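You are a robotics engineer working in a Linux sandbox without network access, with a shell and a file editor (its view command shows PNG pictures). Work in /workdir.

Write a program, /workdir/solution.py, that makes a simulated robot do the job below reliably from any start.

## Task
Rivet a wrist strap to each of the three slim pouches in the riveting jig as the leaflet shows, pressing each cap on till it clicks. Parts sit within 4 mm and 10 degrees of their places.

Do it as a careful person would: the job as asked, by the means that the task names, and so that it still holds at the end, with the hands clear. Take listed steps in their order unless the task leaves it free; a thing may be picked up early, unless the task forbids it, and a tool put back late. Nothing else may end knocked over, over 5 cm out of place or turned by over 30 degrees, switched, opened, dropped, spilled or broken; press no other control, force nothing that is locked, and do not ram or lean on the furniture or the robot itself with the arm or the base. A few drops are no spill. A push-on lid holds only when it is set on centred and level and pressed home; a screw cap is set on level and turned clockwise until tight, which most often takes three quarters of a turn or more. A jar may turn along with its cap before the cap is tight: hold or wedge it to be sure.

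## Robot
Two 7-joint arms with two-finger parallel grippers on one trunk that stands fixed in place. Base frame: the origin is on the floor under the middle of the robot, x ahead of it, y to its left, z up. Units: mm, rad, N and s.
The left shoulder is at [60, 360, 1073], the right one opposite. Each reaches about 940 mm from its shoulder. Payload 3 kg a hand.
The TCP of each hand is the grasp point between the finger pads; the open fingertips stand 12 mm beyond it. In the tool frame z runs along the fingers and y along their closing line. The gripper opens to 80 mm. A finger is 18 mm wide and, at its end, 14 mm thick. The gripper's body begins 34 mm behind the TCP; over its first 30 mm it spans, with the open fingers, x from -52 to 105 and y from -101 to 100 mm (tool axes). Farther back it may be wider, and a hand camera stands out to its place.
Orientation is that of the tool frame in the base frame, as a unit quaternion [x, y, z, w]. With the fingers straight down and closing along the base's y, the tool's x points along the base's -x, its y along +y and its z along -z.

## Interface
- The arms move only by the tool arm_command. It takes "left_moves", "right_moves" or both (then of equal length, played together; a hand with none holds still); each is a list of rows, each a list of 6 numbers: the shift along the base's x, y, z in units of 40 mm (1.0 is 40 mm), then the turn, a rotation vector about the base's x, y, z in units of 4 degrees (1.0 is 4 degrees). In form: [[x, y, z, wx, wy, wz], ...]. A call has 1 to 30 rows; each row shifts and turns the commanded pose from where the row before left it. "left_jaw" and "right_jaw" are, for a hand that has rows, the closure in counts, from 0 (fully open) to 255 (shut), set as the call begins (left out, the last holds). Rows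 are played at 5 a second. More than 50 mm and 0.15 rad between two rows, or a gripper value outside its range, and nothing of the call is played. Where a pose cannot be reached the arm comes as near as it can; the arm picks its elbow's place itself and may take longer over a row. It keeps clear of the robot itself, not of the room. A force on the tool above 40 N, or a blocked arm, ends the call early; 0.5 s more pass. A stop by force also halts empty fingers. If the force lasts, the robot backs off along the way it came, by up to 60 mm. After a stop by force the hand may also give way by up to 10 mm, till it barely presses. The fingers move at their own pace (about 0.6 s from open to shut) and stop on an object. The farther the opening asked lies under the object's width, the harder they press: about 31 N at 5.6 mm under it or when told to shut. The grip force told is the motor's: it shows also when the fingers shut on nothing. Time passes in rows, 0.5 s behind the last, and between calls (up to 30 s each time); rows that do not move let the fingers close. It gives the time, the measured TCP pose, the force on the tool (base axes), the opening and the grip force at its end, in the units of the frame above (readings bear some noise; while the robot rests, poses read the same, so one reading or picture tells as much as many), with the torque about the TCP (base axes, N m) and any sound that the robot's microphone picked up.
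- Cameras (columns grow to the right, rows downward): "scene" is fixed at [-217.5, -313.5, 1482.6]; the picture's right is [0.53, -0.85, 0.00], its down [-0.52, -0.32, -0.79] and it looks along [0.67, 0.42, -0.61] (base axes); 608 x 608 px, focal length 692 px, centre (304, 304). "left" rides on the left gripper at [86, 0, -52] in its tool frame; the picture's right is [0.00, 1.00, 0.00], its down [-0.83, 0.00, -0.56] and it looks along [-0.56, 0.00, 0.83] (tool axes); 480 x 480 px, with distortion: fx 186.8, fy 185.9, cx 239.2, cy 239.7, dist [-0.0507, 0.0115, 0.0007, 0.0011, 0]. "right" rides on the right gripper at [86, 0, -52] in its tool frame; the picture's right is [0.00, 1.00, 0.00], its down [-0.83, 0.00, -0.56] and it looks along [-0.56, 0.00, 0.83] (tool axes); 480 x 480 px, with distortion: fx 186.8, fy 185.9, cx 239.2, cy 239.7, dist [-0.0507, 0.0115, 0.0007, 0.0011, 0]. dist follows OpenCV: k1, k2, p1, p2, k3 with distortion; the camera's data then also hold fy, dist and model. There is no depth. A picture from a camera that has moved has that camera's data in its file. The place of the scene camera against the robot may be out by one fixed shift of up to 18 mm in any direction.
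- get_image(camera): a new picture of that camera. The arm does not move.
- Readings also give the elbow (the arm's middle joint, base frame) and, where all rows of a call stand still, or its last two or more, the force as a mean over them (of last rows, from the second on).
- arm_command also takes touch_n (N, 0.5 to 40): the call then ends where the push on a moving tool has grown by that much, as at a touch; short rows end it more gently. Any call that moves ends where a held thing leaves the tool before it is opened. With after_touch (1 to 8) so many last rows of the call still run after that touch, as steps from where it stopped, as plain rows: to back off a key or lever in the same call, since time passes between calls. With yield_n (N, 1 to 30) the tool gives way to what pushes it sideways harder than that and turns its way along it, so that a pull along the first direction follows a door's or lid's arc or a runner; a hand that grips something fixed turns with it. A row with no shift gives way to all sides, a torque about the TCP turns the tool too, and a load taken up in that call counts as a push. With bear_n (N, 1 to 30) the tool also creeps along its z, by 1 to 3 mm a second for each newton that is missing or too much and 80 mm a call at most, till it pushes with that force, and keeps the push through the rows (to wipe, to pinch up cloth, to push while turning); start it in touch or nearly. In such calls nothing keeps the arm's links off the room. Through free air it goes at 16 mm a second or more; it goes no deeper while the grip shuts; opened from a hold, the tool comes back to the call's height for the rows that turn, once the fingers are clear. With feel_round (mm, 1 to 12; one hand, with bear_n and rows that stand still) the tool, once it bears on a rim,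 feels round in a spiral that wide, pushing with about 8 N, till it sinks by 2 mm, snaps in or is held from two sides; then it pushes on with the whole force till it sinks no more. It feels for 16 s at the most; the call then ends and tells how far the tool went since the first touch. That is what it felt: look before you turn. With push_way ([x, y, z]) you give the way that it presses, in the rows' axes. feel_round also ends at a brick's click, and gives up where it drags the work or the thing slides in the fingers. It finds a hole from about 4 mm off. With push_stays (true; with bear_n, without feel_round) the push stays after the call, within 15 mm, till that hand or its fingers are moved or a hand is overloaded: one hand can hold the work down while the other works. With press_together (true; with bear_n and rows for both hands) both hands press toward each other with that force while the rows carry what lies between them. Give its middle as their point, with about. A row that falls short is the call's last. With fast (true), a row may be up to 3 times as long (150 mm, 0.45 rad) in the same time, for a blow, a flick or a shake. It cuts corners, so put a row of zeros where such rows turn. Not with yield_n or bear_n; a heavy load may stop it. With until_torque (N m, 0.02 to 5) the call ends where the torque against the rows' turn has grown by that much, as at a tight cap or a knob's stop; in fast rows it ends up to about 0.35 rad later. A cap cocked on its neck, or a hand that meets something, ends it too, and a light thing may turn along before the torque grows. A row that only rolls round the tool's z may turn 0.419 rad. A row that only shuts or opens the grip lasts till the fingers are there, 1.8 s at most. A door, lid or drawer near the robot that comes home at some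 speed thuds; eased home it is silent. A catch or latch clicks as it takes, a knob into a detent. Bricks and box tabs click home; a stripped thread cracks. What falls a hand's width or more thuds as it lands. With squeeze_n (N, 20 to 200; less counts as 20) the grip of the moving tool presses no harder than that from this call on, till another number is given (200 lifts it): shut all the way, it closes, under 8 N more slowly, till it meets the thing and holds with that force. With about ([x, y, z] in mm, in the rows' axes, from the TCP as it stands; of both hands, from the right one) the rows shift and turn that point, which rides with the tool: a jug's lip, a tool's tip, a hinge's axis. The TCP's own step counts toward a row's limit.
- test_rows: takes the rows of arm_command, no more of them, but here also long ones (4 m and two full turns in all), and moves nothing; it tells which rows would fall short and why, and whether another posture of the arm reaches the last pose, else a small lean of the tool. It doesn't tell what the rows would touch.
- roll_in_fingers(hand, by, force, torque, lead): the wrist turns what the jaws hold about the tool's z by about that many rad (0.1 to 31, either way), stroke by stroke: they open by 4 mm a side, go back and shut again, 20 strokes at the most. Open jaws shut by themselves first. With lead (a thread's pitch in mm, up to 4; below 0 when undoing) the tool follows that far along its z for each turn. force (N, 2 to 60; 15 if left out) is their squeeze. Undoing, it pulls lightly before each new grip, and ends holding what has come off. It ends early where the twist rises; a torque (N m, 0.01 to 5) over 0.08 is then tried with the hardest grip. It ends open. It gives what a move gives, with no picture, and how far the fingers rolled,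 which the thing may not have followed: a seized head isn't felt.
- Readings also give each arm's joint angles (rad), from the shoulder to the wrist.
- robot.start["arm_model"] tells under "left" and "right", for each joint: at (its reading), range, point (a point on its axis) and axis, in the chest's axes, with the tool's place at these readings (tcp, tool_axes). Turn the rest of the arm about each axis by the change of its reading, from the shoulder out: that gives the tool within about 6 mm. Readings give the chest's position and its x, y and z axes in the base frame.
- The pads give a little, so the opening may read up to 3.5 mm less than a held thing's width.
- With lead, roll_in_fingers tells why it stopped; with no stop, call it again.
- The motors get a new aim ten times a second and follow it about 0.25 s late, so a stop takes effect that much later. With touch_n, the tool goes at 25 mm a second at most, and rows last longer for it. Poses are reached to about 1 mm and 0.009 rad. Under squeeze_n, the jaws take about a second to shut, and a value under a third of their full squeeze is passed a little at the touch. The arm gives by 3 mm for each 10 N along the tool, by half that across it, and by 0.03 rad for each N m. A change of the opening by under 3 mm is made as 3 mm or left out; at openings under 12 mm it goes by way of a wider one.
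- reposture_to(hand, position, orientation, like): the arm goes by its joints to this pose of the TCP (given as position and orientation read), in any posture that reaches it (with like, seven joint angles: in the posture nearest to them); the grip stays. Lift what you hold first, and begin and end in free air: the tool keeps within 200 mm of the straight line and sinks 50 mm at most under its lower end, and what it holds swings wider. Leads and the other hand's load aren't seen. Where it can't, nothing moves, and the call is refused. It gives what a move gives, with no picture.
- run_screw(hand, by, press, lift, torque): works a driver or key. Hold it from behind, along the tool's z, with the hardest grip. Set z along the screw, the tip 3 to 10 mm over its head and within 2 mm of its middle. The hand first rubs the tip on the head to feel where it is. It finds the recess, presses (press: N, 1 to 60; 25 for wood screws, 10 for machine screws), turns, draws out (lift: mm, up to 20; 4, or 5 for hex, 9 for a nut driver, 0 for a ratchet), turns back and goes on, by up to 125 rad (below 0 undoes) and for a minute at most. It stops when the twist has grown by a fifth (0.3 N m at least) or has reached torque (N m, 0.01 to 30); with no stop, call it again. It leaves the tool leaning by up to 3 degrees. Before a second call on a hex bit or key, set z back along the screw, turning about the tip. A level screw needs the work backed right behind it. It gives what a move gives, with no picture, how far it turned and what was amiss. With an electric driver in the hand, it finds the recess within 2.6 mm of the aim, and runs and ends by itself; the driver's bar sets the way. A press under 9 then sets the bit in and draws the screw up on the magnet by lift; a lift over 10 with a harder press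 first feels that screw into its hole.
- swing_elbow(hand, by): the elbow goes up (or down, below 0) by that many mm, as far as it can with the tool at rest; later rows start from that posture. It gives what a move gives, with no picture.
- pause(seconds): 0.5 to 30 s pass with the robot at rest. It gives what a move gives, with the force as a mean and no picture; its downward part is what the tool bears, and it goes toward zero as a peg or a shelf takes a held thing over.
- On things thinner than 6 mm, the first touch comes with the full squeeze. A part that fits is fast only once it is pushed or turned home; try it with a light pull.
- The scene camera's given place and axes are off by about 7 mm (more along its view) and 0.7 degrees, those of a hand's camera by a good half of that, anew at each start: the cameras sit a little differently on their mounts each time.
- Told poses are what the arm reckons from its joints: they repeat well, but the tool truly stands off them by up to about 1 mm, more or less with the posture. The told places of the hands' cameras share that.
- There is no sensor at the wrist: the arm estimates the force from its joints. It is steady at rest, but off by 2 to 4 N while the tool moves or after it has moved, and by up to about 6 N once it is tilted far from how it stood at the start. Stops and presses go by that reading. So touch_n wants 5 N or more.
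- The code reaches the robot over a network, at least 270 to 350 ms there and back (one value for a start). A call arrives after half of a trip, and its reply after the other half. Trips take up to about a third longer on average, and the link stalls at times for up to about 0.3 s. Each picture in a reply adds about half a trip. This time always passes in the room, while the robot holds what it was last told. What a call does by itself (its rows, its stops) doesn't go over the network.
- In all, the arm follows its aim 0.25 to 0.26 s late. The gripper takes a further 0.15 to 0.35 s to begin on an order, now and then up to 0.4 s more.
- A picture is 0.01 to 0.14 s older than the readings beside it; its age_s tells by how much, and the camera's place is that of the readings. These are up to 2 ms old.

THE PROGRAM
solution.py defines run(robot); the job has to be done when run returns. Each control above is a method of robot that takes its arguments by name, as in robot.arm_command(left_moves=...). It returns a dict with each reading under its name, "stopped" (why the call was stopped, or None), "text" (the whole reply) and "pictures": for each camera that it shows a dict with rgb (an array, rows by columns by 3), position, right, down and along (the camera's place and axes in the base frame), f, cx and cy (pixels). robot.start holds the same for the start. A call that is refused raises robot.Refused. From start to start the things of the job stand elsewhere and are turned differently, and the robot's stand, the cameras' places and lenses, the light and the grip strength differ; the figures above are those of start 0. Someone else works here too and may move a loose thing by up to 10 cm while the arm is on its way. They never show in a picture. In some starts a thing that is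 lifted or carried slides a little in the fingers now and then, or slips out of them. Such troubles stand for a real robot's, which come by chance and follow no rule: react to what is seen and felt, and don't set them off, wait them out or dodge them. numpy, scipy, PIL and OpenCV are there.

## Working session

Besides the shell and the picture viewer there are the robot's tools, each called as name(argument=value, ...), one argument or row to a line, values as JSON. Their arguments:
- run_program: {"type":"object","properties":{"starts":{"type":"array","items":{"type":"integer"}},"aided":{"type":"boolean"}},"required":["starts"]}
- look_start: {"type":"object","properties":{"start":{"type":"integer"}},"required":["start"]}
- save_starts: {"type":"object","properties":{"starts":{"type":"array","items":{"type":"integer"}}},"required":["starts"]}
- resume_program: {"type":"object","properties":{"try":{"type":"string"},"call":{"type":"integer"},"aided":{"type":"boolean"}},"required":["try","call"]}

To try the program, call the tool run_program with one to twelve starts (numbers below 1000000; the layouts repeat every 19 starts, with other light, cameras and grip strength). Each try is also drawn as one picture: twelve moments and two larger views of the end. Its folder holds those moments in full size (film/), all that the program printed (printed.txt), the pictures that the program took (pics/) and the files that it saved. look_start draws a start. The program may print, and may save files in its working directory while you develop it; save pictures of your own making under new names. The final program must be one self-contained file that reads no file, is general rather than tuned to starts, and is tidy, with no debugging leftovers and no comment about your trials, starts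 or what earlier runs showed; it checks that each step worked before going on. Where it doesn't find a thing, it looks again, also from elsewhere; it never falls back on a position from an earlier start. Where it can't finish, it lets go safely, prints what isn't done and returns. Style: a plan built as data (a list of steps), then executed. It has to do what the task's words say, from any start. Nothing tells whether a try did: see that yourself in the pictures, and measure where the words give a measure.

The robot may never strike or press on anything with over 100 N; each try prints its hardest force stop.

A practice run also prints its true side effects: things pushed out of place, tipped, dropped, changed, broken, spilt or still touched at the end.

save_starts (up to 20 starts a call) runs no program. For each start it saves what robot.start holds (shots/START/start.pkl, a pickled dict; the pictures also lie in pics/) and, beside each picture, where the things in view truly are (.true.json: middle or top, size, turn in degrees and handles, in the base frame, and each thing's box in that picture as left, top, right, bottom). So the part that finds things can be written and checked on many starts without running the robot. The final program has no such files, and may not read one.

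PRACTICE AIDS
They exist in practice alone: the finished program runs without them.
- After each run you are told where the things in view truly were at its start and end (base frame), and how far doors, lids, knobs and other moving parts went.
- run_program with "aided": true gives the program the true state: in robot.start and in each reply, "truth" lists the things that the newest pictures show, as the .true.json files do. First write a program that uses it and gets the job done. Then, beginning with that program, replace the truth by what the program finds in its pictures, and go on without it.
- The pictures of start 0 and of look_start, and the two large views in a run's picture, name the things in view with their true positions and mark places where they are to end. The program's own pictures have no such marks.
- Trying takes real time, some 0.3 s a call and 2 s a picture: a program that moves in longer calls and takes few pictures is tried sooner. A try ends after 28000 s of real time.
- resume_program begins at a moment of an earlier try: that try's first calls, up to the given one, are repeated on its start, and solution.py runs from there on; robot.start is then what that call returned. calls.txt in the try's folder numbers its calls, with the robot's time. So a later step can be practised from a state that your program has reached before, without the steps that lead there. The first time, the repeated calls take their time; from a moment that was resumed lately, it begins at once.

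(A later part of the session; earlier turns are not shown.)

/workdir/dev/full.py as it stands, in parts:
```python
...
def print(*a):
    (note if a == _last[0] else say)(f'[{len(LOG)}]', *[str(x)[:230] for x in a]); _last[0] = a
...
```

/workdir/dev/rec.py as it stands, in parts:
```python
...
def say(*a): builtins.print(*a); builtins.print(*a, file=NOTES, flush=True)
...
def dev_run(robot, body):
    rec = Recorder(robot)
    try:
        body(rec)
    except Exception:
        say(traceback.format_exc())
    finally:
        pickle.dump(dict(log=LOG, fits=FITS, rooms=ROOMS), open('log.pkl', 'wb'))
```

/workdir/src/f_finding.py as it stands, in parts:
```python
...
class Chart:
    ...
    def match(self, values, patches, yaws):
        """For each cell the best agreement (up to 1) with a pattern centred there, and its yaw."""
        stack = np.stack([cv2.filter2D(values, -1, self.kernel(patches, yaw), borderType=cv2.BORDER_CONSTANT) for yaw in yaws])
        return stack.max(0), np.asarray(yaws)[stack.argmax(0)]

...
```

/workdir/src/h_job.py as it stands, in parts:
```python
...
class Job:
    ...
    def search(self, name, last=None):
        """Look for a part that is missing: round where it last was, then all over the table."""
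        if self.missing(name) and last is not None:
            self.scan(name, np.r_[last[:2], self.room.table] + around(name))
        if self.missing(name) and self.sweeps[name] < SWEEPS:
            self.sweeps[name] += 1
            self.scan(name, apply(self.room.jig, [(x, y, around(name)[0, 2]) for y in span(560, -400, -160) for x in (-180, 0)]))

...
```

run_program(
  starts=[131,112,93,74,55,36,116,118,119,125,124,133],
  aided=true,
)

```text
start 131: the program ran to its end; ended at 452 s after 260 calls; force stops 0; side effects: none; picture: runs/037_start131/film.png
truly, at the start (base frame, mm): rivet post middle [565.0, -39.0, 744.0], turned 52.0 degrees; slim pouch middle [474.0, 385.0, 751.0], turned -14.0 degrees; short strap tab middle [484.0, -90.0, 763.0], turned -180.0 degrees; rivet post middle [546.0, -17.0, 747.0], turned -124.0 degrees; slim pouch middle [499.0, 487.0, 751.0], turned -179.0 degrees; short strap tab middle [484.0, -140.0, 763.0], turned -180.0 degrees; rivet post middle [557.0, -272.0, 747.0], turned -51.0 degrees; slim pouch middle [570.0, 621.0, 751.0], turned 174.0 degrees; short strap tab middle [484.0, -190.0, 763.0], turned -180.0 degrees; rivet cap middle [602.0, -90.0, 763.0], turned -90.0 degrees; rivet cap middle [602.0, -140.0, 763.0], turned -90.0 degrees; rivet cap middle [602.0, -190.0, 763.0], turned -90.0 degrees; strap leaflet middle [684.0, 165.0, 888.0], turned -90.0 degrees; riveting jig middle [515.0, 165.0, 754.0], turned -90.0 degrees; rivet board middle [540.0, -140.0, 751.0], turned -90.0 degrees; short wrist strap middle [394.0, -190.0, 751.0]
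truly, at the end (base frame, mm): rivet post middle [423.0, -27.0, 744.0], turned 129.0 degrees; slim pouch middle [474.0, 385.0, 751.0], turned -14.0 degrees; short strap tab middle [484.0, -90.0, 763.0], turned -180.0 degrees; slim pouch middle [499.0, 487.0, 751.0], turned -179.0 degrees; short strap tab middle [484.0, -140.0, 763.0], turned -180.0 degrees; short strap tab middle [484.0, -190.0, 763.0], turned -180.0 degrees; rivet cap middle [602.0, -90.0, 763.0], turned -90.0 degrees; rivet cap middle [602.0, -140.0, 763.0], turned -90.0 degrees; rivet cap middle [602.0, -190.0, 763.0], turned -90.0 degrees; short wrist strap middle [394.0, -90.0, 751.0]; short wrist strap middle [394.0, -140.0, 751.0]; rivet board middle [540.0, -140.0, 751.0], turned -90.0 degrees; short wrist strap middle [394.0, -190.0, 751.0]; riveting jig middle [515.0, 165.0, 754.0], turned -90.0 degrees; strap leaflet middle [684.0, 165.0, 888.0], turned -90.0 degrees
[249] set a post into the right anvil: the post slipped out of the fingers
calls 261 pictures 93 sim 452.2 real 730
Traceback (most recent call last):
  File "solution.py", line 2121, in dev_run
    body(rec)
    ~~~~^^^^^
  File "solution.py", line 2141, in body
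    _run(r)
    ~~~~^^^
  File "solution.py", line 2070, in run
    failures[step.key] += not attempt(job, robot, step)
                              ~~~~~~~^^^^^^^^^^^^^^^^^^
  File "solution.py", line 2134, in attempt
    return _attempt(job, robot, step)
  File "solution.py", line 2060, in attempt
    job.recover()
    ~~~~~~~~~~~^^
  File "solution.py", line 1901, in recover
    self.search(part.kind, footprint(part)[:3, 3])
    ~~~~~~~~~~~^^^^^^^^^^^^^^^^^^^^^^^^^^^^^^^^^^^
  File "solution.py", line 1749, in search
    self.scan(name, np.r_[last[:2], self.room.table] + around(name))
    ~~~~~~~~~^^^^^^^^^^^^^^^^^^^^^^^^^^^^^^^^^^^^^^^^^^^^^^^^^^^^^^^
  File "solution.py", line 1736, in scan
    self.gather(name, views)
    ~~~~~~~~~~~^^^^^^^^^^^^^
  File "solution.py", line 1703, in gather
    place = self.examine(name, guess, views) if self.missing(name) and is_new(guess[:3, 3]) else None
            ~~~~~~~~~~~~^^^^^^^^^^^^^^^^^^^^
  File "solution.py", line 1689, in examine
    closer = self.look_closely(guess[:3, 3], kind.height, kind.backs, kind.views)
  File "solution.py", line 1675, in look_closely
    return [view for pose in poses for view in self.glance(hand, pose, 30)]
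                                               ~~~~~~~~~~~^^^^^^^^^^^^^^^^
  File "solution.py", line 1649, in glance
    return [hand.look()]
            ~~~~~~~~~^^
  File "solution.py", line 694, in look
    picture = self.robot.get_image(camera=self.name)['pictures'][self.name]
              ~~~~~~~~~~~~~~~~~~~~^^^^^^^^^^^^^^^^^^
  File "solution.py", line 2093, in call
    if len(LOG) > LIMIT: raise Abort('too many calls')
                         ^^^^^^^^^^^^^^^^^^^^^^^^^^^^^
<run_path>.Abort: too many calls

start 112: the program ran to its end; ended at 263 s after 134 calls; force stops 0; side effects: none; picture: runs/037_start112/film.png
truly, at the start (base frame, mm): rivet post middle [565.0, -39.0, 744.0], turned 52.0 degrees; slim pouch middle [474.0, 385.0, 751.0], turned -14.0 degrees; short strap tab middle [484.0, -90.0, 763.0], turned -180.0 degrees; rivet post middle [546.0, -17.0, 747.0], turned -124.0 degrees; slim pouch middle [499.0, 487.0, 751.0], turned -179.0 degrees; short strap tab middle [484.0, -140.0, 763.0], turned -180.0 degrees; rivet post middle [557.0, -272.0, 747.0], turned -51.0 degrees; slim pouch middle [570.0, 621.0, 751.0], turned 174.0 degrees; short strap tab middle [484.0, -190.0, 763.0], turned -180.0 degrees; rivet cap middle [602.0, -90.0, 763.0], turned -90.0 degrees; rivet cap middle [602.0, -140.0, 763.0], turned -90.0 degrees; rivet cap middle [602.0, -190.0, 763.0], turned -90.0 degrees; strap leaflet middle [684.0, 165.0, 888.0], turned -90.0 degrees; short wrist strap middle [394.0, -190.0, 751.0]; rivet board middle [540.0, -140.0, 751.0], turned -90.0 degrees; short wrist strap middle [394.0, -140.0, 751.0]
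truly, at the end (base frame, mm): rivet post middle [470.0, 70.0, 764.0], turned -161.0 degrees; slim pouch middle [474.0, 385.0, 751.0], turned -14.0 degrees; short strap tab middle [484.0, -90.0, 763.0], turned -180.0 degrees; rivet post middle [470.0, 260.0, 764.0], turned -109.0 degrees; slim pouch middle [499.0, 487.0, 751.0], turned -179.0 degrees; rivet post middle [470.0, 165.0, 764.0], turned -50.0 degrees; slim pouch middle [570.0, 621.0, 751.0], turned 174.0 degrees; rivet cap middle [602.0, -90.0, 763.0], turned -90.0 degrees; rivet cap middle [602.0, -140.0, 763.0], turned -90.0 degrees; rivet cap middle [602.0, -190.0, 763.0], turned -90.0 degrees; riveting jig middle [515.0, 165.0, 754.0], turned -90.0 degrees; short wrist strap middle [394.0, -90.0, 751.0]; rivet board middle [540.0, -140.0, 751.0], turned -90.0 degrees; strap leaflet middle [684.0, 165.0, 888.0], turned -90.0 degrees; short wrist strap middle [394.0, -140.0, 751.0]; short wrist strap middle [394.0, -190.0, 751.0]
[135] All three straps are riveted.
calls 135 pictures 40 sim None real 448

start 93: the program ran to its end; ended at 475 s after 260 calls; force stops 0; side effects: none; picture: runs/037_start93/film.png
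truly, at the start (base frame, mm): rivet post middle [565.0, -39.0, 744.0], turned 52.0 degrees; slim pouch middle [474.0, 385.0, 751.0], turned -14.0 degrees; short strap tab middle [484.0, -90.0, 763.0], turned -180.0 degrees; rivet post middle [546.0, -17.0, 747.0], turned -124.0 degrees; slim pouch middle [499.0, 487.0, 751.0], turned -179.0 degrees; short strap tab middle [484.0, -140.0, 763.0], turned -180.0 degrees; rivet post middle [557.0, -272.0, 747.0], turned -51.0 degrees; slim pouch middle [570.0, 621.0, 751.0], turned 174.0 degrees; short strap tab middle [484.0, -190.0, 763.0], turned -180.0 degrees; rivet cap middle [602.0, -90.0, 763.0], turned -90.0 degrees; rivet cap middle [602.0, -140.0, 763.0], turned -90.0 degrees; rivet cap middle [602.0, -190.0, 763.0], turned -90.0 degrees; strap leaflet middle [684.0, 165.0, 888.0], turned -90.0 degrees; riveting jig middle [515.0, 165.0, 754.0], turned -90.0 degrees; short wrist strap middle [394.0, -190.0, 751.0]; rivet board middle [540.0, -140.0, 751.0], turned -90.0 degrees
truly, at the end (base frame, mm): slim pouch middle [474.0, 385.0, 751.0], turned -14.0 degrees; short strap tab middle [484.0, -90.0, 763.0], turned -180.0 degrees; slim pouch middle [499.0, 487.0, 751.0], turned -179.0 degrees; short strap tab middle [484.0, -140.0, 763.0], turned -180.0 degrees; slim pouch middle [570.0, 621.0, 751.0], turned 174.0 degrees; short strap tab middle [484.0, -190.0, 763.0], turned -180.0 degrees; rivet cap middle [602.0, -90.0, 763.0], turned -90.0 degrees; rivet cap middle [602.0, -140.0, 763.0], turned -90.0 degrees; rivet cap middle [602.0, -190.0, 763.0], turned -90.0 degrees; short wrist strap middle [394.0, -190.0, 751.0]; short wrist strap middle [394.0, -140.0, 751.0]; short wrist strap middle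 [394.0, -90.0, 751.0]; rivet board middle [540.0, -140.0, 751.0], turned -90.0 degrees; riveting jig middle [515.0, 165.0, 754.0], turned -90.0 degrees
[99] set a post into the right anvil: the fingers did not get the post
[206] set a post into the right anvil: no post can be got at
calls 261 pictures 105 sim 475.3 real 729
Traceback (most recent call last):
  File "solution.py", line 2121, in dev_run
    body(rec)
    ~~~~^^^^^
  File "solution.py", line 2141, in body
    _run(r)
    ~~~~^^^
  File "solution.py", line 2070, in run
    failures[step.key] += not attempt(job, robot, step)
                              ~~~~~~~^^^^^^^^^^^^^^^^^^
  File "solution.py", line 2134, in attempt
    return _attempt(job, robot, step)
  File "solution.py", line 2061, in attempt
    job.done[step.key] = step.action(job, *step.arguments)
                         ~~~~~~~~~~~^^^^^^^^^^^^^^^^^^^^^^
  File "solution.py", line 1985, in fit_part
    hand, fitting = self.fetch(name, station), FITTINGS[name]
                    ~~~~~~~~~~^^^^^^^^^^^^^^^
  File "solution.py", line 1867, in fetch
    self.search(name)
    ~~~~~~~~~~~^^^^^^
  File "solution.py", line 1752, in search
    self.scan(name, apply(self.room.jig, [(x, y, around(name)[0, 2]) for y in span(560, -400, -160) for x in (-180, 0)]))
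    ~~~~~~~~~^^^^^^^^^^^^^^^^^^^^^^^^^^^^^^^^^^^^^^^^^^^^^^^^^^^^^^^^^^^^^^^^^^^^^^^^^^^^^^^^^^^^^^^^^^^^^^^^^^^^^^^^^^^^
  File "solution.py", line 1736, in scan
    self.gather(name, views)
    ~~~~~~~~~~~^^^^^^^^^^^^^
  File "solution.py", line 1703, in gather
    place = self.examine(name, guess, views) if self.missing(name) and is_new(guess[:3, 3]) else None
            ~~~~~~~~~~~~^^^^^^^^^^^^^^^^^^^^
  File "solution.py", line 1689, in examine
    closer = self.look_closely(guess[:3, 3], kind.height, kind.backs, kind.views)
  File "solution.py", line 1675, in look_closely
    return [view for pose in poses for view in self.glance(hand, pose, 30)]
                                               ~~~~~~~~~~~^^^^^^^^^^^^^^^^
  File "solution.py", line 1649, in glance
    return [hand.look()]
            ~~~~~~~~~^^
  File "solution.py", line 694, in look
    picture = self.robot.get_image(camera=self.name)['pictures'][self.name]
              ~~~~~~~~~~~~~~~~~~~~^^^^^^^^^^^^^^^^^^
  File "solution.py", line 2093, in call
    if len(LOG) > LIMIT: raise Abort('too many calls')
                         ^^^^^^^^^^^^^^^^^^^^^^^^^^^^^
<run_path>.Abort: too many calls

start 74: the program ran to its end; ended at 255 s after 131 calls; force stops 0; side effects: none; picture: runs/037_start74/film.png
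truly, at the start (base frame, mm): rivet post middle [565.0, -39.0, 744.0], turned 52.0 degrees; slim pouch middle [474.0, 385.0, 751.0], turned -14.0 degrees; short strap tab middle [484.0, -90.0, 763.0], turned -180.0 degrees; rivet post middle [546.0, -17.0, 747.0], turned -124.0 degrees; slim pouch middle [499.0, 487.0, 751.0], turned -179.0 degrees; short strap tab middle [484.0, -140.0, 763.0], turned -180.0 degrees; rivet post middle [557.0, -272.0, 747.0], turned -51.0 degrees; slim pouch middle [570.0, 621.0, 751.0], turned 174.0 degrees; short strap tab middle [484.0, -190.0, 763.0], turned -180.0 degrees; rivet cap middle [602.0, -90.0, 763.0], turned -90.0 degrees; rivet cap middle [602.0, -140.0, 763.0], turned -90.0 degrees; rivet cap middle [602.0, -190.0, 763.0], turned -90.0 degrees; strap leaflet middle [684.0, 165.0, 888.0], turned -90.0 degrees; riveting jig middle [515.0, 165.0, 754.0], turned -90.0 degrees; rivet board middle [540.0, -140.0, 751.0], turned -90.0 degrees; short wrist strap middle [394.0, -190.0, 751.0]
truly, at the end (base frame, mm): rivet post middle [470.0, 70.0, 764.0], turned -137.0 degrees; slim pouch middle [474.0, 385.0, 751.0], turned -14.0 degrees; short strap tab middle [484.0, -90.0, 763.0], turned -180.0 degrees; rivet post middle [470.0, 261.0, 764.0], turned -109.0 degrees; slim pouch middle [499.0, 487.0, 751.0], turned -179.0 degrees; short strap tab middle [484.0, -140.0, 763.0], turned -180.0 degrees; rivet post middle [470.0, 166.0, 764.0], turned -50.0 degrees; slim pouch middle [570.0, 621.0, 751.0], turned 174.0 degrees; short strap tab middle [484.0, -190.0, 763.0], turned -180.0 degrees; rivet cap middle [602.0, -90.0, 763.0], turned -90.0 degrees; rivet cap middle [602.0, -140.0, 763.0], turned -90.0 degrees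; rivet cap middle [602.0, -190.0, 763.0], turned -90.0 degrees; riveting jig middle [515.0, 165.0, 754.0], turned -90.0 degrees; short wrist strap middle [394.0, -90.0, 751.0]; strap leaflet middle [684.0, 165.0, 888.0], turned -90.0 degrees; rivet board middle [540.0, -140.0, 751.0], turned -90.0 degrees
[132] All three straps are riveted.
calls 132 pictures 40 sim None real 435

start 55: the program ran to its end; ended at 447 s after 243 calls; force stops 0; side effects: none; picture: runs/037_start55/film.png
truly, at the start (base frame, mm): rivet post middle [565.0, -39.0, 744.0], turned 52.0 degrees; slim pouch middle [474.0, 385.0, 751.0], turned -14.0 degrees; short strap tab middle [484.0, -90.0, 763.0], turned -180.0 degrees; rivet post middle [546.0, -17.0, 747.0], turned -124.0 degrees; slim pouch middle [499.0, 487.0, 751.0], turned -179.0 degrees; short strap tab middle [484.0, -140.0, 763.0], turned -180.0 degrees; rivet post middle [557.0, -272.0, 747.0], turned -51.0 degrees; slim pouch middle [570.0, 621.0, 751.0], turned 174.0 degrees; short strap tab middle [484.0, -190.0, 763.0], turned -180.0 degrees; rivet cap middle [602.0, -90.0, 763.0], turned -90.0 degrees; rivet cap middle [602.0, -140.0, 763.0], turned -90.0 degrees; rivet cap middle [602.0, -190.0, 763.0], turned -90.0 degrees; strap leaflet middle [684.0, 165.0, 888.0], turned -90.0 degrees; riveting jig middle [515.0, 165.0, 754.0], turned -90.0 degrees; short wrist strap middle [394.0, -190.0, 751.0]; short wrist strap middle [394.0, -140.0, 751.0]
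truly, at the end (base frame, mm): rivet post middle [470.0, 70.0, 764.0], turned 130.0 degrees; slim pouch middle [474.0, 385.0, 751.0], turned -14.0 degrees; short strap tab middle [484.0, -90.0, 763.0], turned -180.0 degrees; rivet post middle [470.0, 260.0, 764.0], turned -109.0 degrees; slim pouch middle [499.0, 487.0, 751.0], turned -179.0 degrees; short strap tab middle [484.0, -140.0, 763.0], turned -180.0 degrees; rivet post middle [470.0, 165.0, 764.0], turned -49.0 degrees; slim pouch middle [570.0, 621.0, 751.0], turned 174.0 degrees; short strap tab middle [484.0, -190.0, 763.0], turned -180.0 degrees; rivet cap middle [602.0, -90.0, 763.0], turned -90.0 degrees; rivet cap middle [602.0, -140.0, 763.0], turned -90.0 degrees; rivet cap middle [602.0, -190.0, 763.0], turned -90.0 degrees; riveting jig middle [515.0, 165.0, 754.0], turned -90.0 degrees; short wrist strap middle [394.0, -90.0, 751.0]; rivet board middle [540.0, -140.0, 751.0], turned -90.0 degrees; strap leaflet middle [684.0, 165.0, 888.0], turned -90.0 degrees
[97] set a post into the right anvil: the fingers did not get the post
[178] set a post into the right anvil: no post can be got at
[244] All three straps are riveted.
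calls 244 pictures 94 sim None real 726

start 36: the program ran to its end; ended at 446 s after 260 calls; force stops 0; side effects: none; picture: runs/037_start36/film.png
truly, at the start (base frame, mm): rivet post middle [565.0, -39.0, 744.0], turned 52.0 degrees; slim pouch middle [474.0, 385.0, 751.0], turned -14.0 degrees; short strap tab middle [484.0, -90.0, 763.0], turned 180.0 degrees; rivet post middle [545.0, -18.0, 747.0], turned -124.0 degrees; slim pouch middle [499.0, 487.0, 751.0], turned -179.0 degrees; short strap tab middle [484.0, -140.0, 763.0], turned 180.0 degrees; rivet post middle [557.0, -272.0, 747.0], turned -51.0 degrees; slim pouch middle [571.0, 620.0, 751.0], turned 174.0 degrees; short strap tab middle [484.0, -190.0, 763.0], turned 180.0 degrees; rivet cap middle [602.0, -90.0, 763.0], turned -90.0 degrees; rivet cap middle [602.0, -140.0, 763.0], turned -90.0 degrees; rivet cap middle [602.0, -190.0, 763.0], turned -90.0 degrees; strap leaflet middle [685.0, 165.0, 888.0], turned -90.0 degrees; riveting jig middle [515.0, 165.0, 754.0], turned -90.0 degrees; rivet board middle [540.0, -140.0, 751.0], turned -90.0 degrees; short wrist strap middle [394.0, -190.0, 751.0]
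truly, at the end (base frame, mm): rivet post middle [513.0, -49.0, 744.0], turned 148.0 degrees; slim pouch middle [474.0, 385.0, 751.0], turned -14.0 degrees; short strap tab middle [484.0, -90.0, 763.0], turned 180.0 degrees; rivet post middle [470.0, 260.0, 764.0], turned -109.0 degrees; slim pouch middle [499.0, 487.0, 751.0], turned -179.0 degrees; short strap tab middle [484.0, -140.0, 763.0], turned 180.0 degrees; rivet post middle [470.0, 165.0, 764.0], turned -50.0 degrees; slim pouch middle [571.0, 620.0, 751.0], turned 174.0 degrees; short strap tab middle [484.0, -190.0, 763.0], turned 180.0 degrees; rivet cap middle [602.0, -90.0, 763.0], turned -90.0 degrees; rivet cap middle [602.0, -140.0, 763.0], turned -90.0 degrees; rivet cap middle [602.0, -190.0, 763.0], turned -90.0 degrees; rivet board middle [540.0, -140.0, 751.0], turned -90.0 degrees; short wrist strap middle [394.0, -190.0, 751.0]; short wrist strap middle [394.0, -140.0, 751.0]; short wrist strap middle [394.0, -90.0, 751.0]
[96] set a post into the right anvil: the fingers did not get the post
[232] set a post into the right anvil: no post can be got at
calls 261 pictures 107 sim 446.2 real 703
Traceback (most recent call last):
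  File "solution.py", line 2121, in dev_run
    body(rec)
    ~~~~^^^^^
  File "solution.py", line 2141, in body
    _run(r)
    ~~~~^^^
  File "solution.py", line 2070, in run
    failures[step.key] += not attempt(job, robot, step)
                              ~~~~~~~^^^^^^^^^^^^^^^^^^
  File "solution.py", line 2134, in attempt
    return _attempt(job, robot, step)
  File "solution.py", line 2061, in attempt
    job.done[step.key] = step.action(job, *step.arguments)
                         ~~~~~~~~~~~^^^^^^^^^^^^^^^^^^^^^^
  File "solution.py", line 1985, in fit_part
    hand, fitting = self.fetch(name, station), FITTINGS[name]
                    ~~~~~~~~~~^^^^^^^^^^^^^^^
  File "solution.py", line 1867, in fetch
    self.search(name)
    ~~~~~~~~~~~^^^^^^
  File "solution.py", line 1752, in search
    self.scan(name, apply(self.room.jig, [(x, y, around(name)[0, 2]) for y in span(560, -400, -160) for x in (-180, 0)]))
    ~~~~~~~~~^^^^^^^^^^^^^^^^^^^^^^^^^^^^^^^^^^^^^^^^^^^^^^^^^^^^^^^^^^^^^^^^^^^^^^^^^^^^^^^^^^^^^^^^^^^^^^^^^^^^^^^^^^^^
  File "solution.py", line 1735, in scan
    views = self.look_over(places)
  File "solution.py", line 1658, in look_over
    views += self.glance(hand, pose, OPEN)
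             ~~~~~~~~~~~^^^^^^^^^^^^^^^^^^
  File "solution.py", line 1649, in glance
    return [hand.look()]
            ~~~~~~~~~^^
  File "solution.py", line 694, in look
    picture = self.robot.get_image(camera=self.name)['pictures'][self.name]
              ~~~~~~~~~~~~~~~~~~~~^^^^^^^^^^^^^^^^^^
  File "solution.py", line 2093, in call
    if len(LOG) > LIMIT: raise Abort('too many calls')
                         ^^^^^^^^^^^^^^^^^^^^^^^^^^^^^
<run_path>.Abort: too many calls

start 116: the program ran to its end; ended at 226 s after 112 calls; force stops 0; side effects: none; picture: runs/037_start116/film.png
truly, at the start (base frame, mm): rivet post middle [442.0, -161.0, 744.0], turned -148.0 degrees; slim pouch middle [590.0, 348.0, 751.0], turned -162.0 degrees; short strap tab middle [353.0, -239.0, 763.0], turned -165.0 degrees; rivet post middle [594.0, -278.0, 747.0], turned 172.0 degrees; slim pouch middle [368.0, 344.0, 751.0], turned -6.0 degrees; short strap tab middle [366.0, -287.0, 763.0], turned -165.0 degrees; rivet post middle [326.0, -212.0, 756.0], turned -74.0 degrees; slim pouch middle [431.0, 510.0, 751.0], turned 172.0 degrees; short strap tab middle [380.0, -335.0, 763.0], turned -165.0 degrees; rivet cap middle [467.0, -207.0, 763.0], turned -75.0 degrees; rivet cap middle [481.0, -256.0, 763.0], turned -75.0 degrees; rivet cap middle [494.0, -304.0, 763.0], turned -75.0 degrees; strap leaflet middle [635.0, 65.0, 888.0], turned -90.0 degrees; riveting jig middle [465.0, 65.0, 754.0], turned -90.0 degrees; rivet board middle [421.0, -272.0, 751.0], turned -75.0 degrees; short wrist strap middle [293.0, -359.0, 751.0]
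truly, at the end (base frame, mm): rivet post middle [420.0, -30.0, 764.0], turned -164.0 degrees; slim pouch middle [590.0, 348.0, 751.0], turned -162.0 degrees; short strap tab middle [353.0, -239.0, 763.0], turned -165.0 degrees; rivet post middle [420.0, 65.0, 764.0], turned 169.0 degrees; slim pouch middle [368.0, 344.0, 751.0], turned -6.0 degrees; short strap tab middle [366.0, -287.0, 763.0], turned -165.0 degrees; rivet post middle [420.0, 160.0, 764.0], turned -14.0 degrees; slim pouch middle [431.0, 510.0, 751.0], turned 172.0 degrees; short strap tab middle [380.0, -335.0, 763.0], turned -165.0 degrees; rivet cap middle [467.0, -207.0, 763.0], turned -75.0 degrees; rivet cap middle [481.0, -256.0, 763.0], turned -75.0 degrees; riveting jig middle [465.0, 65.0, 754.0], turned -90.0 degrees; strap leaflet middle [635.0, 65.0, 888.0], turned -90.0 degrees; rivet board middle [421.0, -272.0, 751.0], turned -75.0 degrees; short wrist strap middle [267.0, -263.0, 750.0]; short wrist strap middle [280.0, -311.0, 751.0]
[113] All three straps are riveted.
calls 113 pictures 36 sim None real 389

start 118: the program ran to its end; ended at 404 s after 206 calls; force stops 0; side effects: none; picture: runs/037_start118/film.png
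truly, at the start (base frame, mm): rivet post middle [381.0, -365.0, 747.0], turned 15.0 degrees; slim pouch middle [427.0, 288.0, 751.0], turned 172.0 degrees; short strap tab middle [375.0, -200.0, 763.0], turned -175.0 degrees; rivet post middle [443.0, -122.0, 747.0], turned -104.0 degrees; slim pouch middle [589.0, 402.0, 751.0], turned 171.0 degrees; short strap tab middle [379.0, -250.0, 763.0], turned -175.0 degrees; rivet post middle [543.0, -179.0, 744.0], turned 109.0 degrees; slim pouch middle [354.0, 504.0, 751.0], turned 176.0 degrees; short strap tab middle [384.0, -300.0, 763.0], turned -175.0 degrees; rivet cap middle [493.0, -189.0, 763.0], turned -85.0 degrees; rivet cap middle [497.0, -239.0, 763.0], turned -85.0 degrees; rivet cap middle [502.0, -289.0, 763.0], turned -85.0 degrees; strap leaflet middle [635.0, 65.0, 888.0], turned -90.0 degrees; riveting jig middle [465.0, 65.0, 754.0], turned -90.0 degrees; rivet board middle [435.0, -245.0, 751.0], turned -85.0 degrees; short wrist strap middle [295.0, -308.0, 751.0]
truly, at the end (base frame, mm): rivet post middle [420.0, 65.0, 764.0], turned 15.0 degrees; slim pouch middle [427.0, 288.0, 751.0], turned 172.0 degrees; short strap tab middle [375.0, -200.0, 763.0], turned -175.0 degrees; rivet post middle [419.0, 160.0, 764.0], turned -104.0 degrees; slim pouch middle [589.0, 402.0, 751.0], turned 171.0 degrees; short strap tab middle [379.0, -250.0, 763.0], turned -175.0 degrees; rivet post middle [420.0, -29.0, 764.0], turned 41.0 degrees; short strap tab middle [384.0, -300.0, 763.0], turned -175.0 degrees; rivet cap middle [493.0, -189.0, 763.0], turned -85.0 degrees; rivet cap middle [497.0, -239.0, 763.0], turned -85.0 degrees; rivet cap middle [502.0, -289.0, 763.0], turned -85.0 degrees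; riveting jig middle [465.0, 65.0, 754.0], turned -90.0 degrees; rivet board middle [435.0, -245.0, 751.0], turned -85.0 degrees; strap leaflet middle [635.0, 65.0, 888.0], turned -90.0 degrees; short wrist strap middle [286.0, -208.0, 751.0]; short wrist strap middle [290.0, -258.0, 751.0]
[207] All three straps are riveted.
calls 207 pictures 73 sim None real 668

start 119: the program ran to its end; ended at 500 s after 260 calls; force stops 0; side effects: none; picture: runs/037_start119/film.png
truly, at the start (base frame, mm): rivet post middle [565.0, -326.0, 747.0], turned -68.0 degrees; slim pouch middle [482.0, 323.0, 751.0], turned 180.0 degrees; short strap tab middle [415.0, -150.0, 763.0], turned 177.0 degrees; rivet post middle [519.0, -103.0, 744.0], turned -49.0 degrees; slim pouch middle [593.0, 452.0, 751.0], turned -174.0 degrees; short strap tab middle [413.0, -200.0, 763.0], turned 177.0 degrees; rivet post middle [306.0, -24.0, 747.0], turned -64.0 degrees; slim pouch middle [559.0, 586.0, 751.0], turned -74.0 degrees; short strap tab middle [410.0, -250.0, 763.0], turned 177.0 degrees; rivet cap middle [533.0, -155.0, 763.0], turned -93.0 degrees; rivet cap middle [531.0, -205.0, 763.0], turned -93.0 degrees; rivet cap middle [529.0, -255.0, 763.0], turned -93.0 degrees; strap leaflet middle [634.0, 115.0, 888.0], turned -90.0 degrees; rivet board middle [469.0, -202.0, 751.0], turned -93.0 degrees; riveting jig middle [465.0, 115.0, 754.0], turned -90.0 degrees; short wrist strap middle [321.0, -246.0, 751.0]
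truly, at the end (base frame, mm): rivet post middle [420.0, 115.0, 764.0], turned -71.0 degrees; slim pouch middle [482.0, 323.0, 751.0], turned 180.0 degrees; short strap tab middle [415.0, -150.0, 763.0], turned 177.0 degrees; rivet post middle [453.0, -100.0, 744.0], turned -116.0 degrees; slim pouch middle [593.0, 452.0, 751.0], turned -174.0 degrees; short strap tab middle [413.0, -200.0, 763.0], turned 177.0 degrees; rivet post middle [420.0, 210.0, 764.0], turned -66.0 degrees; slim pouch middle [625.0, 610.0, 751.0], turned -79.0 degrees; short strap tab middle [410.0, -250.0, 763.0], turned 177.0 degrees; rivet cap middle [533.0, -155.0, 763.0], turned -93.0 degrees; rivet cap middle [531.0, -205.0, 763.0], turned -93.0 degrees; rivet cap middle [529.0, -255.0, 763.0], turned -93.0 degrees; rivet board middle [469.0, -202.0, 751.0], turned -93.0 degrees; strap leaflet middle [634.0, 115.0, 888.0], turned -90.0 degrees; short wrist strap middle [326.0, -146.0, 751.0]; short wrist strap middle [323.0, -196.0, 751.0]
[90] set a post into the right anvil: the fingers did not get the post
[110] set a post into the right anvil: the post slipped out of the fingers
[183] set a post into the right anvil: no post can be got at
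calls 261 pictures 106 sim 500.2 real 788
Traceback (most recent call last):
  File "solution.py", line 2121, in dev_run
    body(rec)
    ~~~~^^^^^
  File "solution.py", line 2141, in body
    _run(r)
    ~~~~^^^
  File "solution.py", line 2070, in run
    failures[step.key] += not attempt(job, robot, step)
                              ~~~~~~~^^^^^^^^^^^^^^^^^^
  File "solution.py", line 2134, in attempt
    return _attempt(job, robot, step)
  File "solution.py", line 2061, in attempt
    job.done[step.key] = step.action(job, *step.arguments)
                         ~~~~~~~~~~~^^^^^^^^^^^^^^^^^^^^^^
  File "solution.py", line 1985, in fit_part
    hand, fitting = self.fetch(name, station), FITTINGS[name]
                    ~~~~~~~~~~^^^^^^^^^^^^^^^
  File "solution.py", line 1867, in fetch
    self.search(name)
    ~~~~~~~~~~~^^^^^^
  File "solution.py", line 1752, in search
    self.scan(name, apply(self.room.jig, [(x, y, around(name)[0, 2]) for y in span(560, -400, -160) for x in (-180, 0)]))
    ~~~~~~~~~^^^^^^^^^^^^^^^^^^^^^^^^^^^^^^^^^^^^^^^^^^^^^^^^^^^^^^^^^^^^^^^^^^^^^^^^^^^^^^^^^^^^^^^^^^^^^^^^^^^^^^^^^^^^
  File "solution.py", line 1735, in scan
    views = self.look_over(places)
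  File "solution.py", line 1658, in look_over
    views += self.glance(hand, pose, OPEN)
             ~~~~~~~~~~~^^^^^^^^^^^^^^^^^^
  File "solution.py", line 1649, in glance
    return [hand.look()]
            ~~~~~~~~~^^
  File "solution.py", line 694, in look
    picture = self.robot.get_image(camera=self.name)['pictures'][self.name]
              ~~~~~~~~~~~~~~~~~~~~^^^^^^^^^^^^^^^^^^
  File "solution.py", line 2093, in call
    if len(LOG) > LIMIT: raise Abort('too many calls')
                         ^^^^^^^^^^^^^^^^^^^^^^^^^^^^^
<run_path>.Abort: too many calls

start 125: the program ran to its end; ended at 275 s after 150 calls; force stops 0; side effects: none; picture: runs/037_start125/film.png
truly, at the start (base frame, mm): rivet post middle [453.0, -121.0, 756.0], turned 152.0 degrees; slim pouch middle [481.0, 342.0, 751.0], turned -167.0 degrees; short strap tab middle [362.0, -158.0, 763.0], turned -174.0 degrees; rivet post middle [530.0, -150.0, 744.0], turned 115.0 degrees; slim pouch middle [641.0, 444.0, 751.0], turned -174.0 degrees; short strap tab middle [367.0, -208.0, 763.0], turned -174.0 degrees; rivet post middle [582.0, -78.0, 747.0], turned -61.0 degrees; slim pouch middle [577.0, 576.0, 751.0], turned 52.0 degrees; short strap tab middle [372.0, -257.0, 763.0], turned -174.0 degrees; rivet cap middle [480.0, -146.0, 763.0], turned -84.0 degrees; rivet cap middle [485.0, -196.0, 763.0], turned -84.0 degrees; rivet cap middle [490.0, -246.0, 763.0], turned -84.0 degrees; strap leaflet middle [684.0, 115.0, 888.0], turned -90.0 degrees; rivet board middle [423.0, -202.0, 751.0], turned -84.0 degrees; short wrist strap middle [285.0, -266.0, 744.0]; riveting jig middle [515.0, 115.0, 754.0], turned -90.0 degrees
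truly, at the end (base frame, mm): rivet post middle [470.0, 210.0, 764.0], turned 161.0 degrees; slim pouch middle [401.0, 367.0, 751.0], turned -167.0 degrees; short strap tab middle [362.0, -158.0, 763.0], turned -174.0 degrees; rivet post middle [470.0, 20.0, 764.0], turned 161.0 degrees; slim pouch middle [641.0, 444.0, 751.0], turned -174.0 degrees; short strap tab middle [367.0, -208.0, 763.0], turned -174.0 degrees; rivet post middle [470.0, 115.0, 764.0], turned -101.0 degrees; slim pouch middle [577.0, 576.0, 751.0], turned 52.0 degrees; short strap tab middle [372.0, -257.0, 763.0], turned -174.0 degrees; rivet cap middle [480.0, -146.0, 763.0], turned -84.0 degrees; rivet cap middle [485.0, -196.0, 763.0], turned -84.0 degrees; rivet cap middle [490.0, -246.0, 763.0], turned -84.0 degrees; riveting jig middle [515.0, 115.0, 754.0], turned -90.0 degrees; strap leaflet middle [684.0, 115.0, 888.0], turned -90.0 degrees; rivet board middle [423.0, -202.0, 751.0], turned -84.0 degrees; short wrist strap middle [275.0, -167.0, 744.0]
[151] All three straps are riveted.
calls 151 pictures 44 sim None real 487

start 124: the program ran to its end; ended at 197 s after 102 calls; force stops 0; side effects: none; picture: runs/037_start124/film.png
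truly, at the start (base frame, mm): rivet post middle [417.0, -228.0, 747.0], turned 27.0 degrees; slim pouch middle [489.0, 389.0, 751.0], turned -4.0 degrees; short strap tab middle [571.0, -119.0, 763.0], turned 168.0 degrees; rivet post middle [550.0, -16.0, 747.0], turned 148.0 degrees; slim pouch middle [477.0, 511.0, 751.0], turned -167.0 degrees; short strap tab middle [560.0, -168.0, 763.0], turned 168.0 degrees; rivet post middle [712.0, -163.0, 756.0], turned -92.0 degrees; slim pouch middle [679.0, 549.0, 751.0], turned 69.0 degrees; short strap tab middle [549.0, -217.0, 763.0], turned 168.0 degrees; rivet cap middle [686.0, -144.0, 763.0], turned -102.0 degrees; rivet cap middle [676.0, -193.0, 763.0], turned -102.0 degrees; rivet cap middle [665.0, -242.0, 763.0], turned -102.0 degrees; riveting jig middle [565.0, 165.0, 754.0], turned -90.0 degrees; strap leaflet middle [734.0, 165.0, 888.0], turned -90.0 degrees; short wrist strap middle [462.0, -198.0, 751.0]; short wrist strap middle [473.0, -149.0, 751.0]
truly, at the end (base frame, mm): rivet post middle [520.0, 71.0, 764.0], turned 26.0 degrees; slim pouch middle [489.0, 389.0, 751.0], turned -4.0 degrees; short strap tab middle [571.0, -119.0, 763.0], turned 168.0 degrees; rivet post middle [520.0, 260.0, 764.0], turned 147.0 degrees; slim pouch middle [477.0, 511.0, 751.0], turned -167.0 degrees; rivet post middle [520.0, 165.0, 764.0], turned -72.0 degrees; slim pouch middle [679.0, 549.0, 751.0], turned 69.0 degrees; rivet cap middle [686.0, -144.0, 763.0], turned -102.0 degrees; rivet cap middle [676.0, -193.0, 763.0], turned -102.0 degrees; riveting jig middle [565.0, 165.0, 754.0], turned -90.0 degrees; strap leaflet middle [734.0, 165.0, 888.0], turned -90.0 degrees; rivet board middle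 [615.0, -180.0, 751.0], turned -102.0 degrees; short wrist strap middle [460.0, -203.0, 751.0]
[103] All three straps are riveted.
calls 103 pictures 29 sim None real 366

start 133: the program ran to its end; ended at 178 s after 94 calls; force stops 0; side effects: none; picture: runs/037_start133/film.png
truly, at the start (base frame, mm): rivet post middle [289.0, 116.0, 747.0], turned -100.0 degrees; slim pouch middle [453.0, 487.0, 751.0], turned -175.0 degrees; short strap tab middle [346.0, 9.0, 763.0], turned -176.0 degrees; rivet post middle [592.0, -124.0, 747.0], turned 124.0 degrees; slim pouch middle [522.0, 589.0, 751.0], turned 176.0 degrees; short strap tab middle [350.0, -41.0, 763.0], turned -176.0 degrees; rivet post middle [498.0, -48.0, 756.0], turned -77.0 degrees; slim pouch middle [391.0, 734.0, 751.0], turned 57.0 degrees; short strap tab middle [353.0, -91.0, 763.0], turned -176.0 degrees; rivet cap middle [465.0, 17.0, 763.0], turned -86.0 degrees; rivet cap middle [468.0, -33.0, 763.0], turned -86.0 degrees; rivet cap middle [471.0, -83.0, 763.0], turned -86.0 degrees; strap leaflet middle [634.0, 265.0, 888.0], turned -90.0 degrees; riveting jig middle [465.0, 265.0, 754.0], turned -90.0 degrees; rivet board middle [406.0, -37.0, 751.0], turned -86.0 degrees; short wrist strap middle [264.0, -97.0, 750.0]
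truly, at the end (base frame, mm): rivet post middle [420.0, 360.0, 764.0], turned -100.0 degrees; slim pouch middle [453.0, 487.0, 751.0], turned -175.0 degrees; short strap tab middle [346.0, 9.0, 763.0], turned -176.0 degrees; rivet post middle [420.0, 170.0, 764.0], turned 130.0 degrees; slim pouch middle [522.0, 589.0, 751.0], turned 176.0 degrees; short strap tab middle [350.0, -41.0, 763.0], turned -176.0 degrees; rivet post middle [419.0, 265.0, 764.0], turned -77.0 degrees; slim pouch middle [391.0, 734.0, 751.0], turned 57.0 degrees; short strap tab middle [353.0, -91.0, 763.0], turned -176.0 degrees; rivet cap middle [465.0, 17.0, 763.0], turned -86.0 degrees; rivet cap middle [468.0, -33.0, 763.0], turned -86.0 degrees; riveting jig middle [465.0, 265.0, 754.0], turned -90.0 degrees; rivet board middle [406.0, -37.0, 751.0], turned -86.0 degrees; strap leaflet middle [634.0, 265.0, 888.0], turned -90.0 degrees; short wrist strap middle [258.0, 3.0, 749.0]; short wrist strap middle [261.0, -47.0, 749.0]
[95] All three straps are riveted.
calls 95 pictures 32 sim None real 332
```

```bash
cd /workdir/dev && python - <<'EOF'
p='/workdir/dev/rec.py'; s=open(p).read()
s=s.replace("    except Exception:\n        say(traceback.format_exc())","    except Abort as a:\n        say('ABORT', a)\n    except Exception:\n        say(traceback.format_exc())")
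open(p,'w').write(s)
EOF
for s in 93 55 36 119 131 118 112 74; do echo "=== $s"; awk '/== set a post into the right/{f=1} f' ../runs/037_start$s/notes.txt | grep -E "^grip|^examined|^\[|jaw': 255|slide" | sed -e 's/Grip(pose=array//; s/  */ /g' | cut -c1-150 | head -9; done
```

```text
=== 93
grip post [564.51 -45.05 746.3 ] right ([564.92, -27.57, 752.52, 58.68, 0. ]), opening=21.0, width=3.4, grade=2.3)
 #90 t=181.9 r [565.8, -28.2, 752.4] F [-0.7, 0.7, 0.0] w 0.0 {'right_jaw': 255} 
examined post [564.89 -41.38 739.22] -> [569.09 -45.15 739.22] 0 0 0.26873445417916325
[99] set a post into the right anvil: the fingers did not get the post
examined post [469.68 70.66 756.45] -> [466.07 67.59 763.09] -135 109 0.5414273836572361
grip post [466.07 67.59 763.09] left ([469.22, 70.81, 772.13, 45.59, 45. ]), opening=24, width=11.0, grade=1)
 #117 t=226.7 l [468.4, 69.9, 773.8] F [-4.0, -2.4, 8.5] w 0.0 {'left_jaw': 255} 
examined post [469.38 70.33 756.51] -> [469.57 70.91 756.51] 0 0 0.4581639951559939
[126] set a post into the right anvil: the fingers did not get the post
=== 55
grip post [564.95 -46.7 746.78] right ([565.12, -29.21, 753. , 59.46, 0. ]), opening=21.0, width=3.4, grade=2.3)
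 #87 t=177.4 r [565.4, -28.0, 752.2] F [-1.0, 0.0, 0.5] w 0.0 {'right_jaw': 255} 
examined post [564.95 -43. 739.46] -> [563.65 -50.37 745.18] -105 109 0.28709573890919743
[97] set a post into the right anvil: the fingers did not get the post
examined post [529.36 -18.77 740.24] -> [535.6 -19.68 746.65] 0 109 0.45530411777729557
examined post [614.33 323.74 740.24] -> [622.16 320.95 747.08] 0 109 0.5222164824989035
slide post [622.16 320.95 747.08] False
examined post [529.36 -20.27 740.24] -> [535.35 -19.88 746.53] 0 109 0.47839827324308626
examined post [344.84 -16.86 740.24] -> [342.51 -17.17 745.85] -165 109 0.13478339736263031
=== 36
grip post [565.25 -46.52 746.86] right ([565.37, -29.02, 753.08, 59.62, 0. ]), opening=21.0, width=3.4, grade=2.3)
 #86 t=170.5 r [565.5, -28.2, 752.5] F [0.2, -0.3, 2.1] w 0.0 {'right_jaw': 255} 
examined post [565.55 -42.46 739.65] -> [560.96 -49.8 745.74] -105 109 0.32049052163220454
[96] set a post into the right anvil: the fingers did not get the post
examined post [469.83 69.57 757.03] -> [469.65 69.61 757.03] 0 0 0.4925423634348837
examined post [512.13 -49.93 740.23] -> [506.15 -49.46 746.75] 180 109 0.5945391064615934
slide post [506.15 -49.46 746.75] False
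examined post [345.63 -15.44 740.23] -> [343.42 -15.45 740.23] 0 0 0.07969529689740067
examined post [404.12 625.07 740.23] -> [402.64 625.19 740.23] 0 0 0.07893041544611597
=== 119
grip post [ 518.76 -109.63 747.02] right ([519.04, -92.14, 753.24, 59.08, 0. ]), opening=21.0, width=3.4, grade=2.3)
 #81 t=156.2 r [519.7, -91.9, 752.4] F [-0.6, -0.1, -1.3] w 0.0 {'right_jaw': 255} 
examined post [ 518.88 -105.79 739.86] -> [ 520.69 -112.42 746.44] -135 109 0.24996617083675468
[90] set a post into the right anvil: the fingers did not get the post
examined post [419.68 20.7 757.25] -> [416.4 24.15 763.5 ] 135 109 0.5214880801427203
grip post [416.4 24.15 763.5 ] right ([419.59, 20.97, 772.54, -44.87, 45. ]), opening=24, width=11.0, grade=1)
 #107 t=196.8 r [419.9, 20.3, 772.0] F [-0.8, 0.8, -1.1] w 20.8 {'right_jaw': 255} 
[110] set a post into the right anvil: the post slipped out of the fingers
examined post [ 453.14 -101.76 740.45] -> [445.75 -98.78 746.85] 180 109 0.6980407197406576
=== 131
grip post [564.74 -45.02 746.77] right ([565. , -27.53, 752.98, 59.14, 0. ]), opening=21.0, width=3.4, grade=2.3)
 #99 t=188.2 r [565.1, -28.4, 752.2] F [1.1, -1.1, 1.3] w 2.9 {'right_jaw': 255} 
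examined post [415.87 -33.84 740.27] -> [412.51 -33.46 746.23] -150 109 0.42100626513283607
examined post [414.59 -32.16 740.27] -> [409.96 -36.02 746.89] -135 109 0.4544387243052672
examined post [344.05 -14.34 740.27] -> [343.42 -14.18 740.27] 0 0 0.05240185436440684
examined post [616.23 320.83 740.27] -> [620.5 318.82 746.32] 0 109 0.5401958979845779
slide post [620.5 318.82 746.32] False
examined post [416.09 -32.16 740.27] -> [409.73 -36.05 746.56] -150 109 0.546457339961045
grip post [409.73 -36.05 746.56] right ([422.9 , -27.68, 752.77, 32.41, 0. ]), opening=18.0, width=3.4, grade=2.0)
=== 118
grip post [ 535.8 -179.49 746.24] right ([ 551.39, -178.86, 752.45, 182.3 , 0. ]), opening=18.0, width=3.4, grade=2.0)
 #87 t=175.4 r [550.7, -178.9, 752.2] F [-1.1, 1.3, 3.3] w 3.1 {'right_jaw': 255} 
examined post [ 467.2 -125.02 740.25] -> [ 470.39 -125.03 747.28] 0 109 0.4956280139050566
examined post [ 465.07 -125.51 740.25] -> [ 470.52 -125.86 746.27] 0 109 0.4979548252248165
examined post [ 300.06 -115.2 740.25] -> [ 296.16 -114.91 740.25] 0 0 0.08838683879787972
examined post [565.16 221.11 740.25] -> [569.69 220.51 742.88] 180 30 0.54394082394725
slide post [569.69 220.51 742.88] False
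examined post [ 465.07 -125.51 740.25] -> [ 470.74 -125.49 746.06] 0 109 0.5578926950579982
grip post [ 470.74 -125.49 746.06] right ([ 467.14, -125.58, 755.03, 1.49, -28. ]), opening=24, width=11.0, grade=1)
=== 112
grip post [565.02 -45.71 746.81] right ([565.23, -28.21, 753.03, 59.3 , 0. ]), opening=21.0, width=3.4, grade=2.3)
 #85 t=173.2 r [566.1, -27.3, 753.2] F [1.7, 1.7, 2.1] w 3.0 {'right_jaw': 255} 
examined post [418.65 -37.2 740.06] -> [413.9 -42.17 746.35] -120 109 0.5661524912825769
grip post [413.9 -42.17 746.35] right ([416.23, -38.31, 755.39, 58.84, 45. ]), opening=24, width=11.0, grade=1)
 #103 t=210.5 r [417.3, -38.8, 756.2] F [0.7, 0.7, 3.0] w 10.4 {'right_jaw': 255} 
examined post [413.83 -22.78 740.06] -> [409.33 -24.5 740.06] 0 0 0.6868105721368661
grip post [409.33 -24.5 740.06] right ([414.33, -24.5 , 757.06, 0. , 0. ]), opening=20, width=3.4, grade=0)
 #119 t=241.1 r [415.2, -24.3, 757.6] F [0.4, 1.2, 0.6] w 3.1 {'right_jaw': 255} 
[135] All three straps are riveted.
=== 74
grip post [564.75 -46.23 746.72] right ([565.6 , -28.76, 752.92, 57.24, 0. ]), opening=21.0, width=3.4, grade=2.3)
 #89 t=177.3 r [566.3, -29.0, 751.7] F [-1.0, 0.4, 1.2] w 3.2 {'right_jaw': 255} 
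examined post [416.46 -34.81 739.98] -> [411.93 -38.58 746.51] -135 109 0.5282423437419715
grip post [411.93 -38.58 746.51] right ([415.13, -35.4 , 755.55, 44.91, 45. ]), opening=24, width=11.0, grade=1)
 #106 t=211.7 r [415.8, -35.2, 754.9] F [-1.4, 0.6, 0.8] w 10.4 {'right_jaw': 255} 
examined post [413.89 -23.34 739.98] -> [409.21 -23.66 739.98] 0 0 0.7159656504710776
grip post [409.21 -23.66 739.98] right ([414.21, -23.66, 756.98, 0. , 0. ]), opening=20, width=3.4, grade=0)
 #122 t=242.0 r [415.6, -24.3, 756.2] F [-1.7, 0.7, 0.4] w 3.2 {'right_jaw': 255} 
[132] All three straps are riveted.
```

```bash
cd /workdir/dev && cat > t107.py <<'EOF'
import glob,re,collections
rows=[]
for f in sorted(glob.glob('/workdir/runs/0[23]*/notes.txt')):
    L=open(f).read().split('\n')
    for i,l in enumerate(L):
        m=re.match(r'grip post \[(.*?)\] (\w+) Grip\(pose=array\(\[(.*?)\]\), opening=([\d.]+), width=([\d.]+), grade=([\d.]+)',l)
        if not m or float(m[6])==0: continue
        p=[float(x) for x in m[3].split(',')]
        w=None;nxt=''
        for k in range(i+1,min(i+60,len(L))):
            if L[k].startswith(('grip','==')): break
            mm=re.search(r"#\d+ t=.*? w ([\d.]+) \{'\w+_jaw': 255\}(.*)",L[k])
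            if mm and w is None: w=float(mm[1]); nxt=mm[2][:20]
            if L[k].startswith('examined') and w is not None: nxt+=' then '+' '.join(L[k].split()[-2:])[:9]; break
        rows.append((f.split('/')[3],float(m[6]),float(m[4]),p[4],float(m[5]),w,nxt))
for r in rows:
    if r[1]>=2 and r[0]>='026': print(r)
c=collections.Counter((r[3],r[4],r[5] is not None and abs(r[5]-r[4])<2, r[6].split('then ')[-1][:2].strip()) for r in rows if r[1]==1 and r[0]>='026')
for k in sorted(c): print(k,c[k])
EOF
python t107.py
```

```text
('027_start81', 2.0, 21.0, 0.0, 3.4, 2.9, '   then 109 0.536')
('028_start87', 2.0, 19.0, 0.0, 3.4, 3.0, '   then 109 0.665')
('029_start100', 2.0, 21.0, 0.0, 3.4, 3.1, '   then 109 0.547')
('029_start106', 2.0, 19.0, 0.0, 3.4, 3.2, '   then 109 0.584')
('032_start81', 2.0, 21.0, 0.0, 3.4, 2.9, '   then 109 0.443')
('032_start81', 2.0, 21.0, 0.0, 3.4, 3.0, '   then 109 0.667')
('035_start112', 2.0, 21.0, 0.0, 3.4, 2.8, '   then 109 0.594')
('035_start112', 2.0, 21.0, 0.0, 3.4, 2.8, '   then 42 0.2781')
('035_start112', 2.0, 21.0, 0.0, 3.4, 2.9, '   then 109 0.550')
('035_start118', 2.0, 18.0, 0.0, 3.4, 3.1, '   then 109 0.592')
('035_start119', 2.0, 21.0, 0.0, 3.4, 3.0, '   then 109 0.584')
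('035_start119', 2.0, 21.0, 0.0, 3.4, 3.0, '   then 109 0.612')
('036_start125', 2.0, 19.0, 0.0, 3.4, 3.1, '   then 109 0.681')
('036_start131', 2.0, 21.0, 0.0, 3.4, 3.0, '   then 47 0.3476')
('036_start131', 2.0, 21.0, 0.0, 3.4, 0.0, "  {'heard': 'thud'} then 0 0.01359")
('037_start112', 2.3, 21.0, 0.0, 3.4, 3.0, '   then 109 0.566')
('037_start118', 2.0, 18.0, 0.0, 3.4, 3.1, '   then 109 0.495')
('037_start119', 2.3, 21.0, 0.0, 3.4, 0.0, '   then 109 0.249')
('037_start125', 2.0, 18.0, 0.0, 3.4, 3.1, '   then 109 0.608')
('037_start131', 2.3, 21.0, 0.0, 3.4, 2.9, '   then 109 0.421')
('037_start131', 2.0, 18.0, 0.0, 3.4, 2.9, '   then 109 0.519')
('037_start131', 2.0, 18.0, 0.0, 3.4, 3.0, '   then 109 0.479')
('037_start131', 2.0, 18.0, 0.0, 3.4, 3.0, '   then 109 0.538')
('037_start131', 2.0, 18.0, 0.0, 3.4, 3.0, '  ')
('037_start36', 2.3, 21.0, 0.0, 3.4, 0.0, '   then 109 0.320')
('037_start55', 2.3, 21.0, 0.0, 3.4, 0.0, '   then 109 0.287')
('037_start74', 2.3, 21.0, 0.0, 3.4, 3.2, '   then 109 0.528')
('037_start93', 2.3, 21.0, 0.0, 3.4, 0.0, '   then 0 0.26873')
(-28.0, 11.0, True, '0') 7
(-28.0, 11.0, True, '44') 1
(-20.0, 3.4, True, '0') 6
(-10.0, 3.4, True, '0') 6
(-6.0, 3.4, False, '0') 1
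(-6.0, 3.4, True, '0') 5
(-5.0, 3.4, True, '0') 7
(-3.0, 3.4, True, '0') 3
(0.0, 3.4, False, '') 1
(0.0, 3.4, False, '0') 1
(0.0, 3.4, True, '0') 11
(45.0, 11.0, False, '') 1
(45.0, 11.0, False, '0') 1
(45.0, 11.0, True, '0') 9
```

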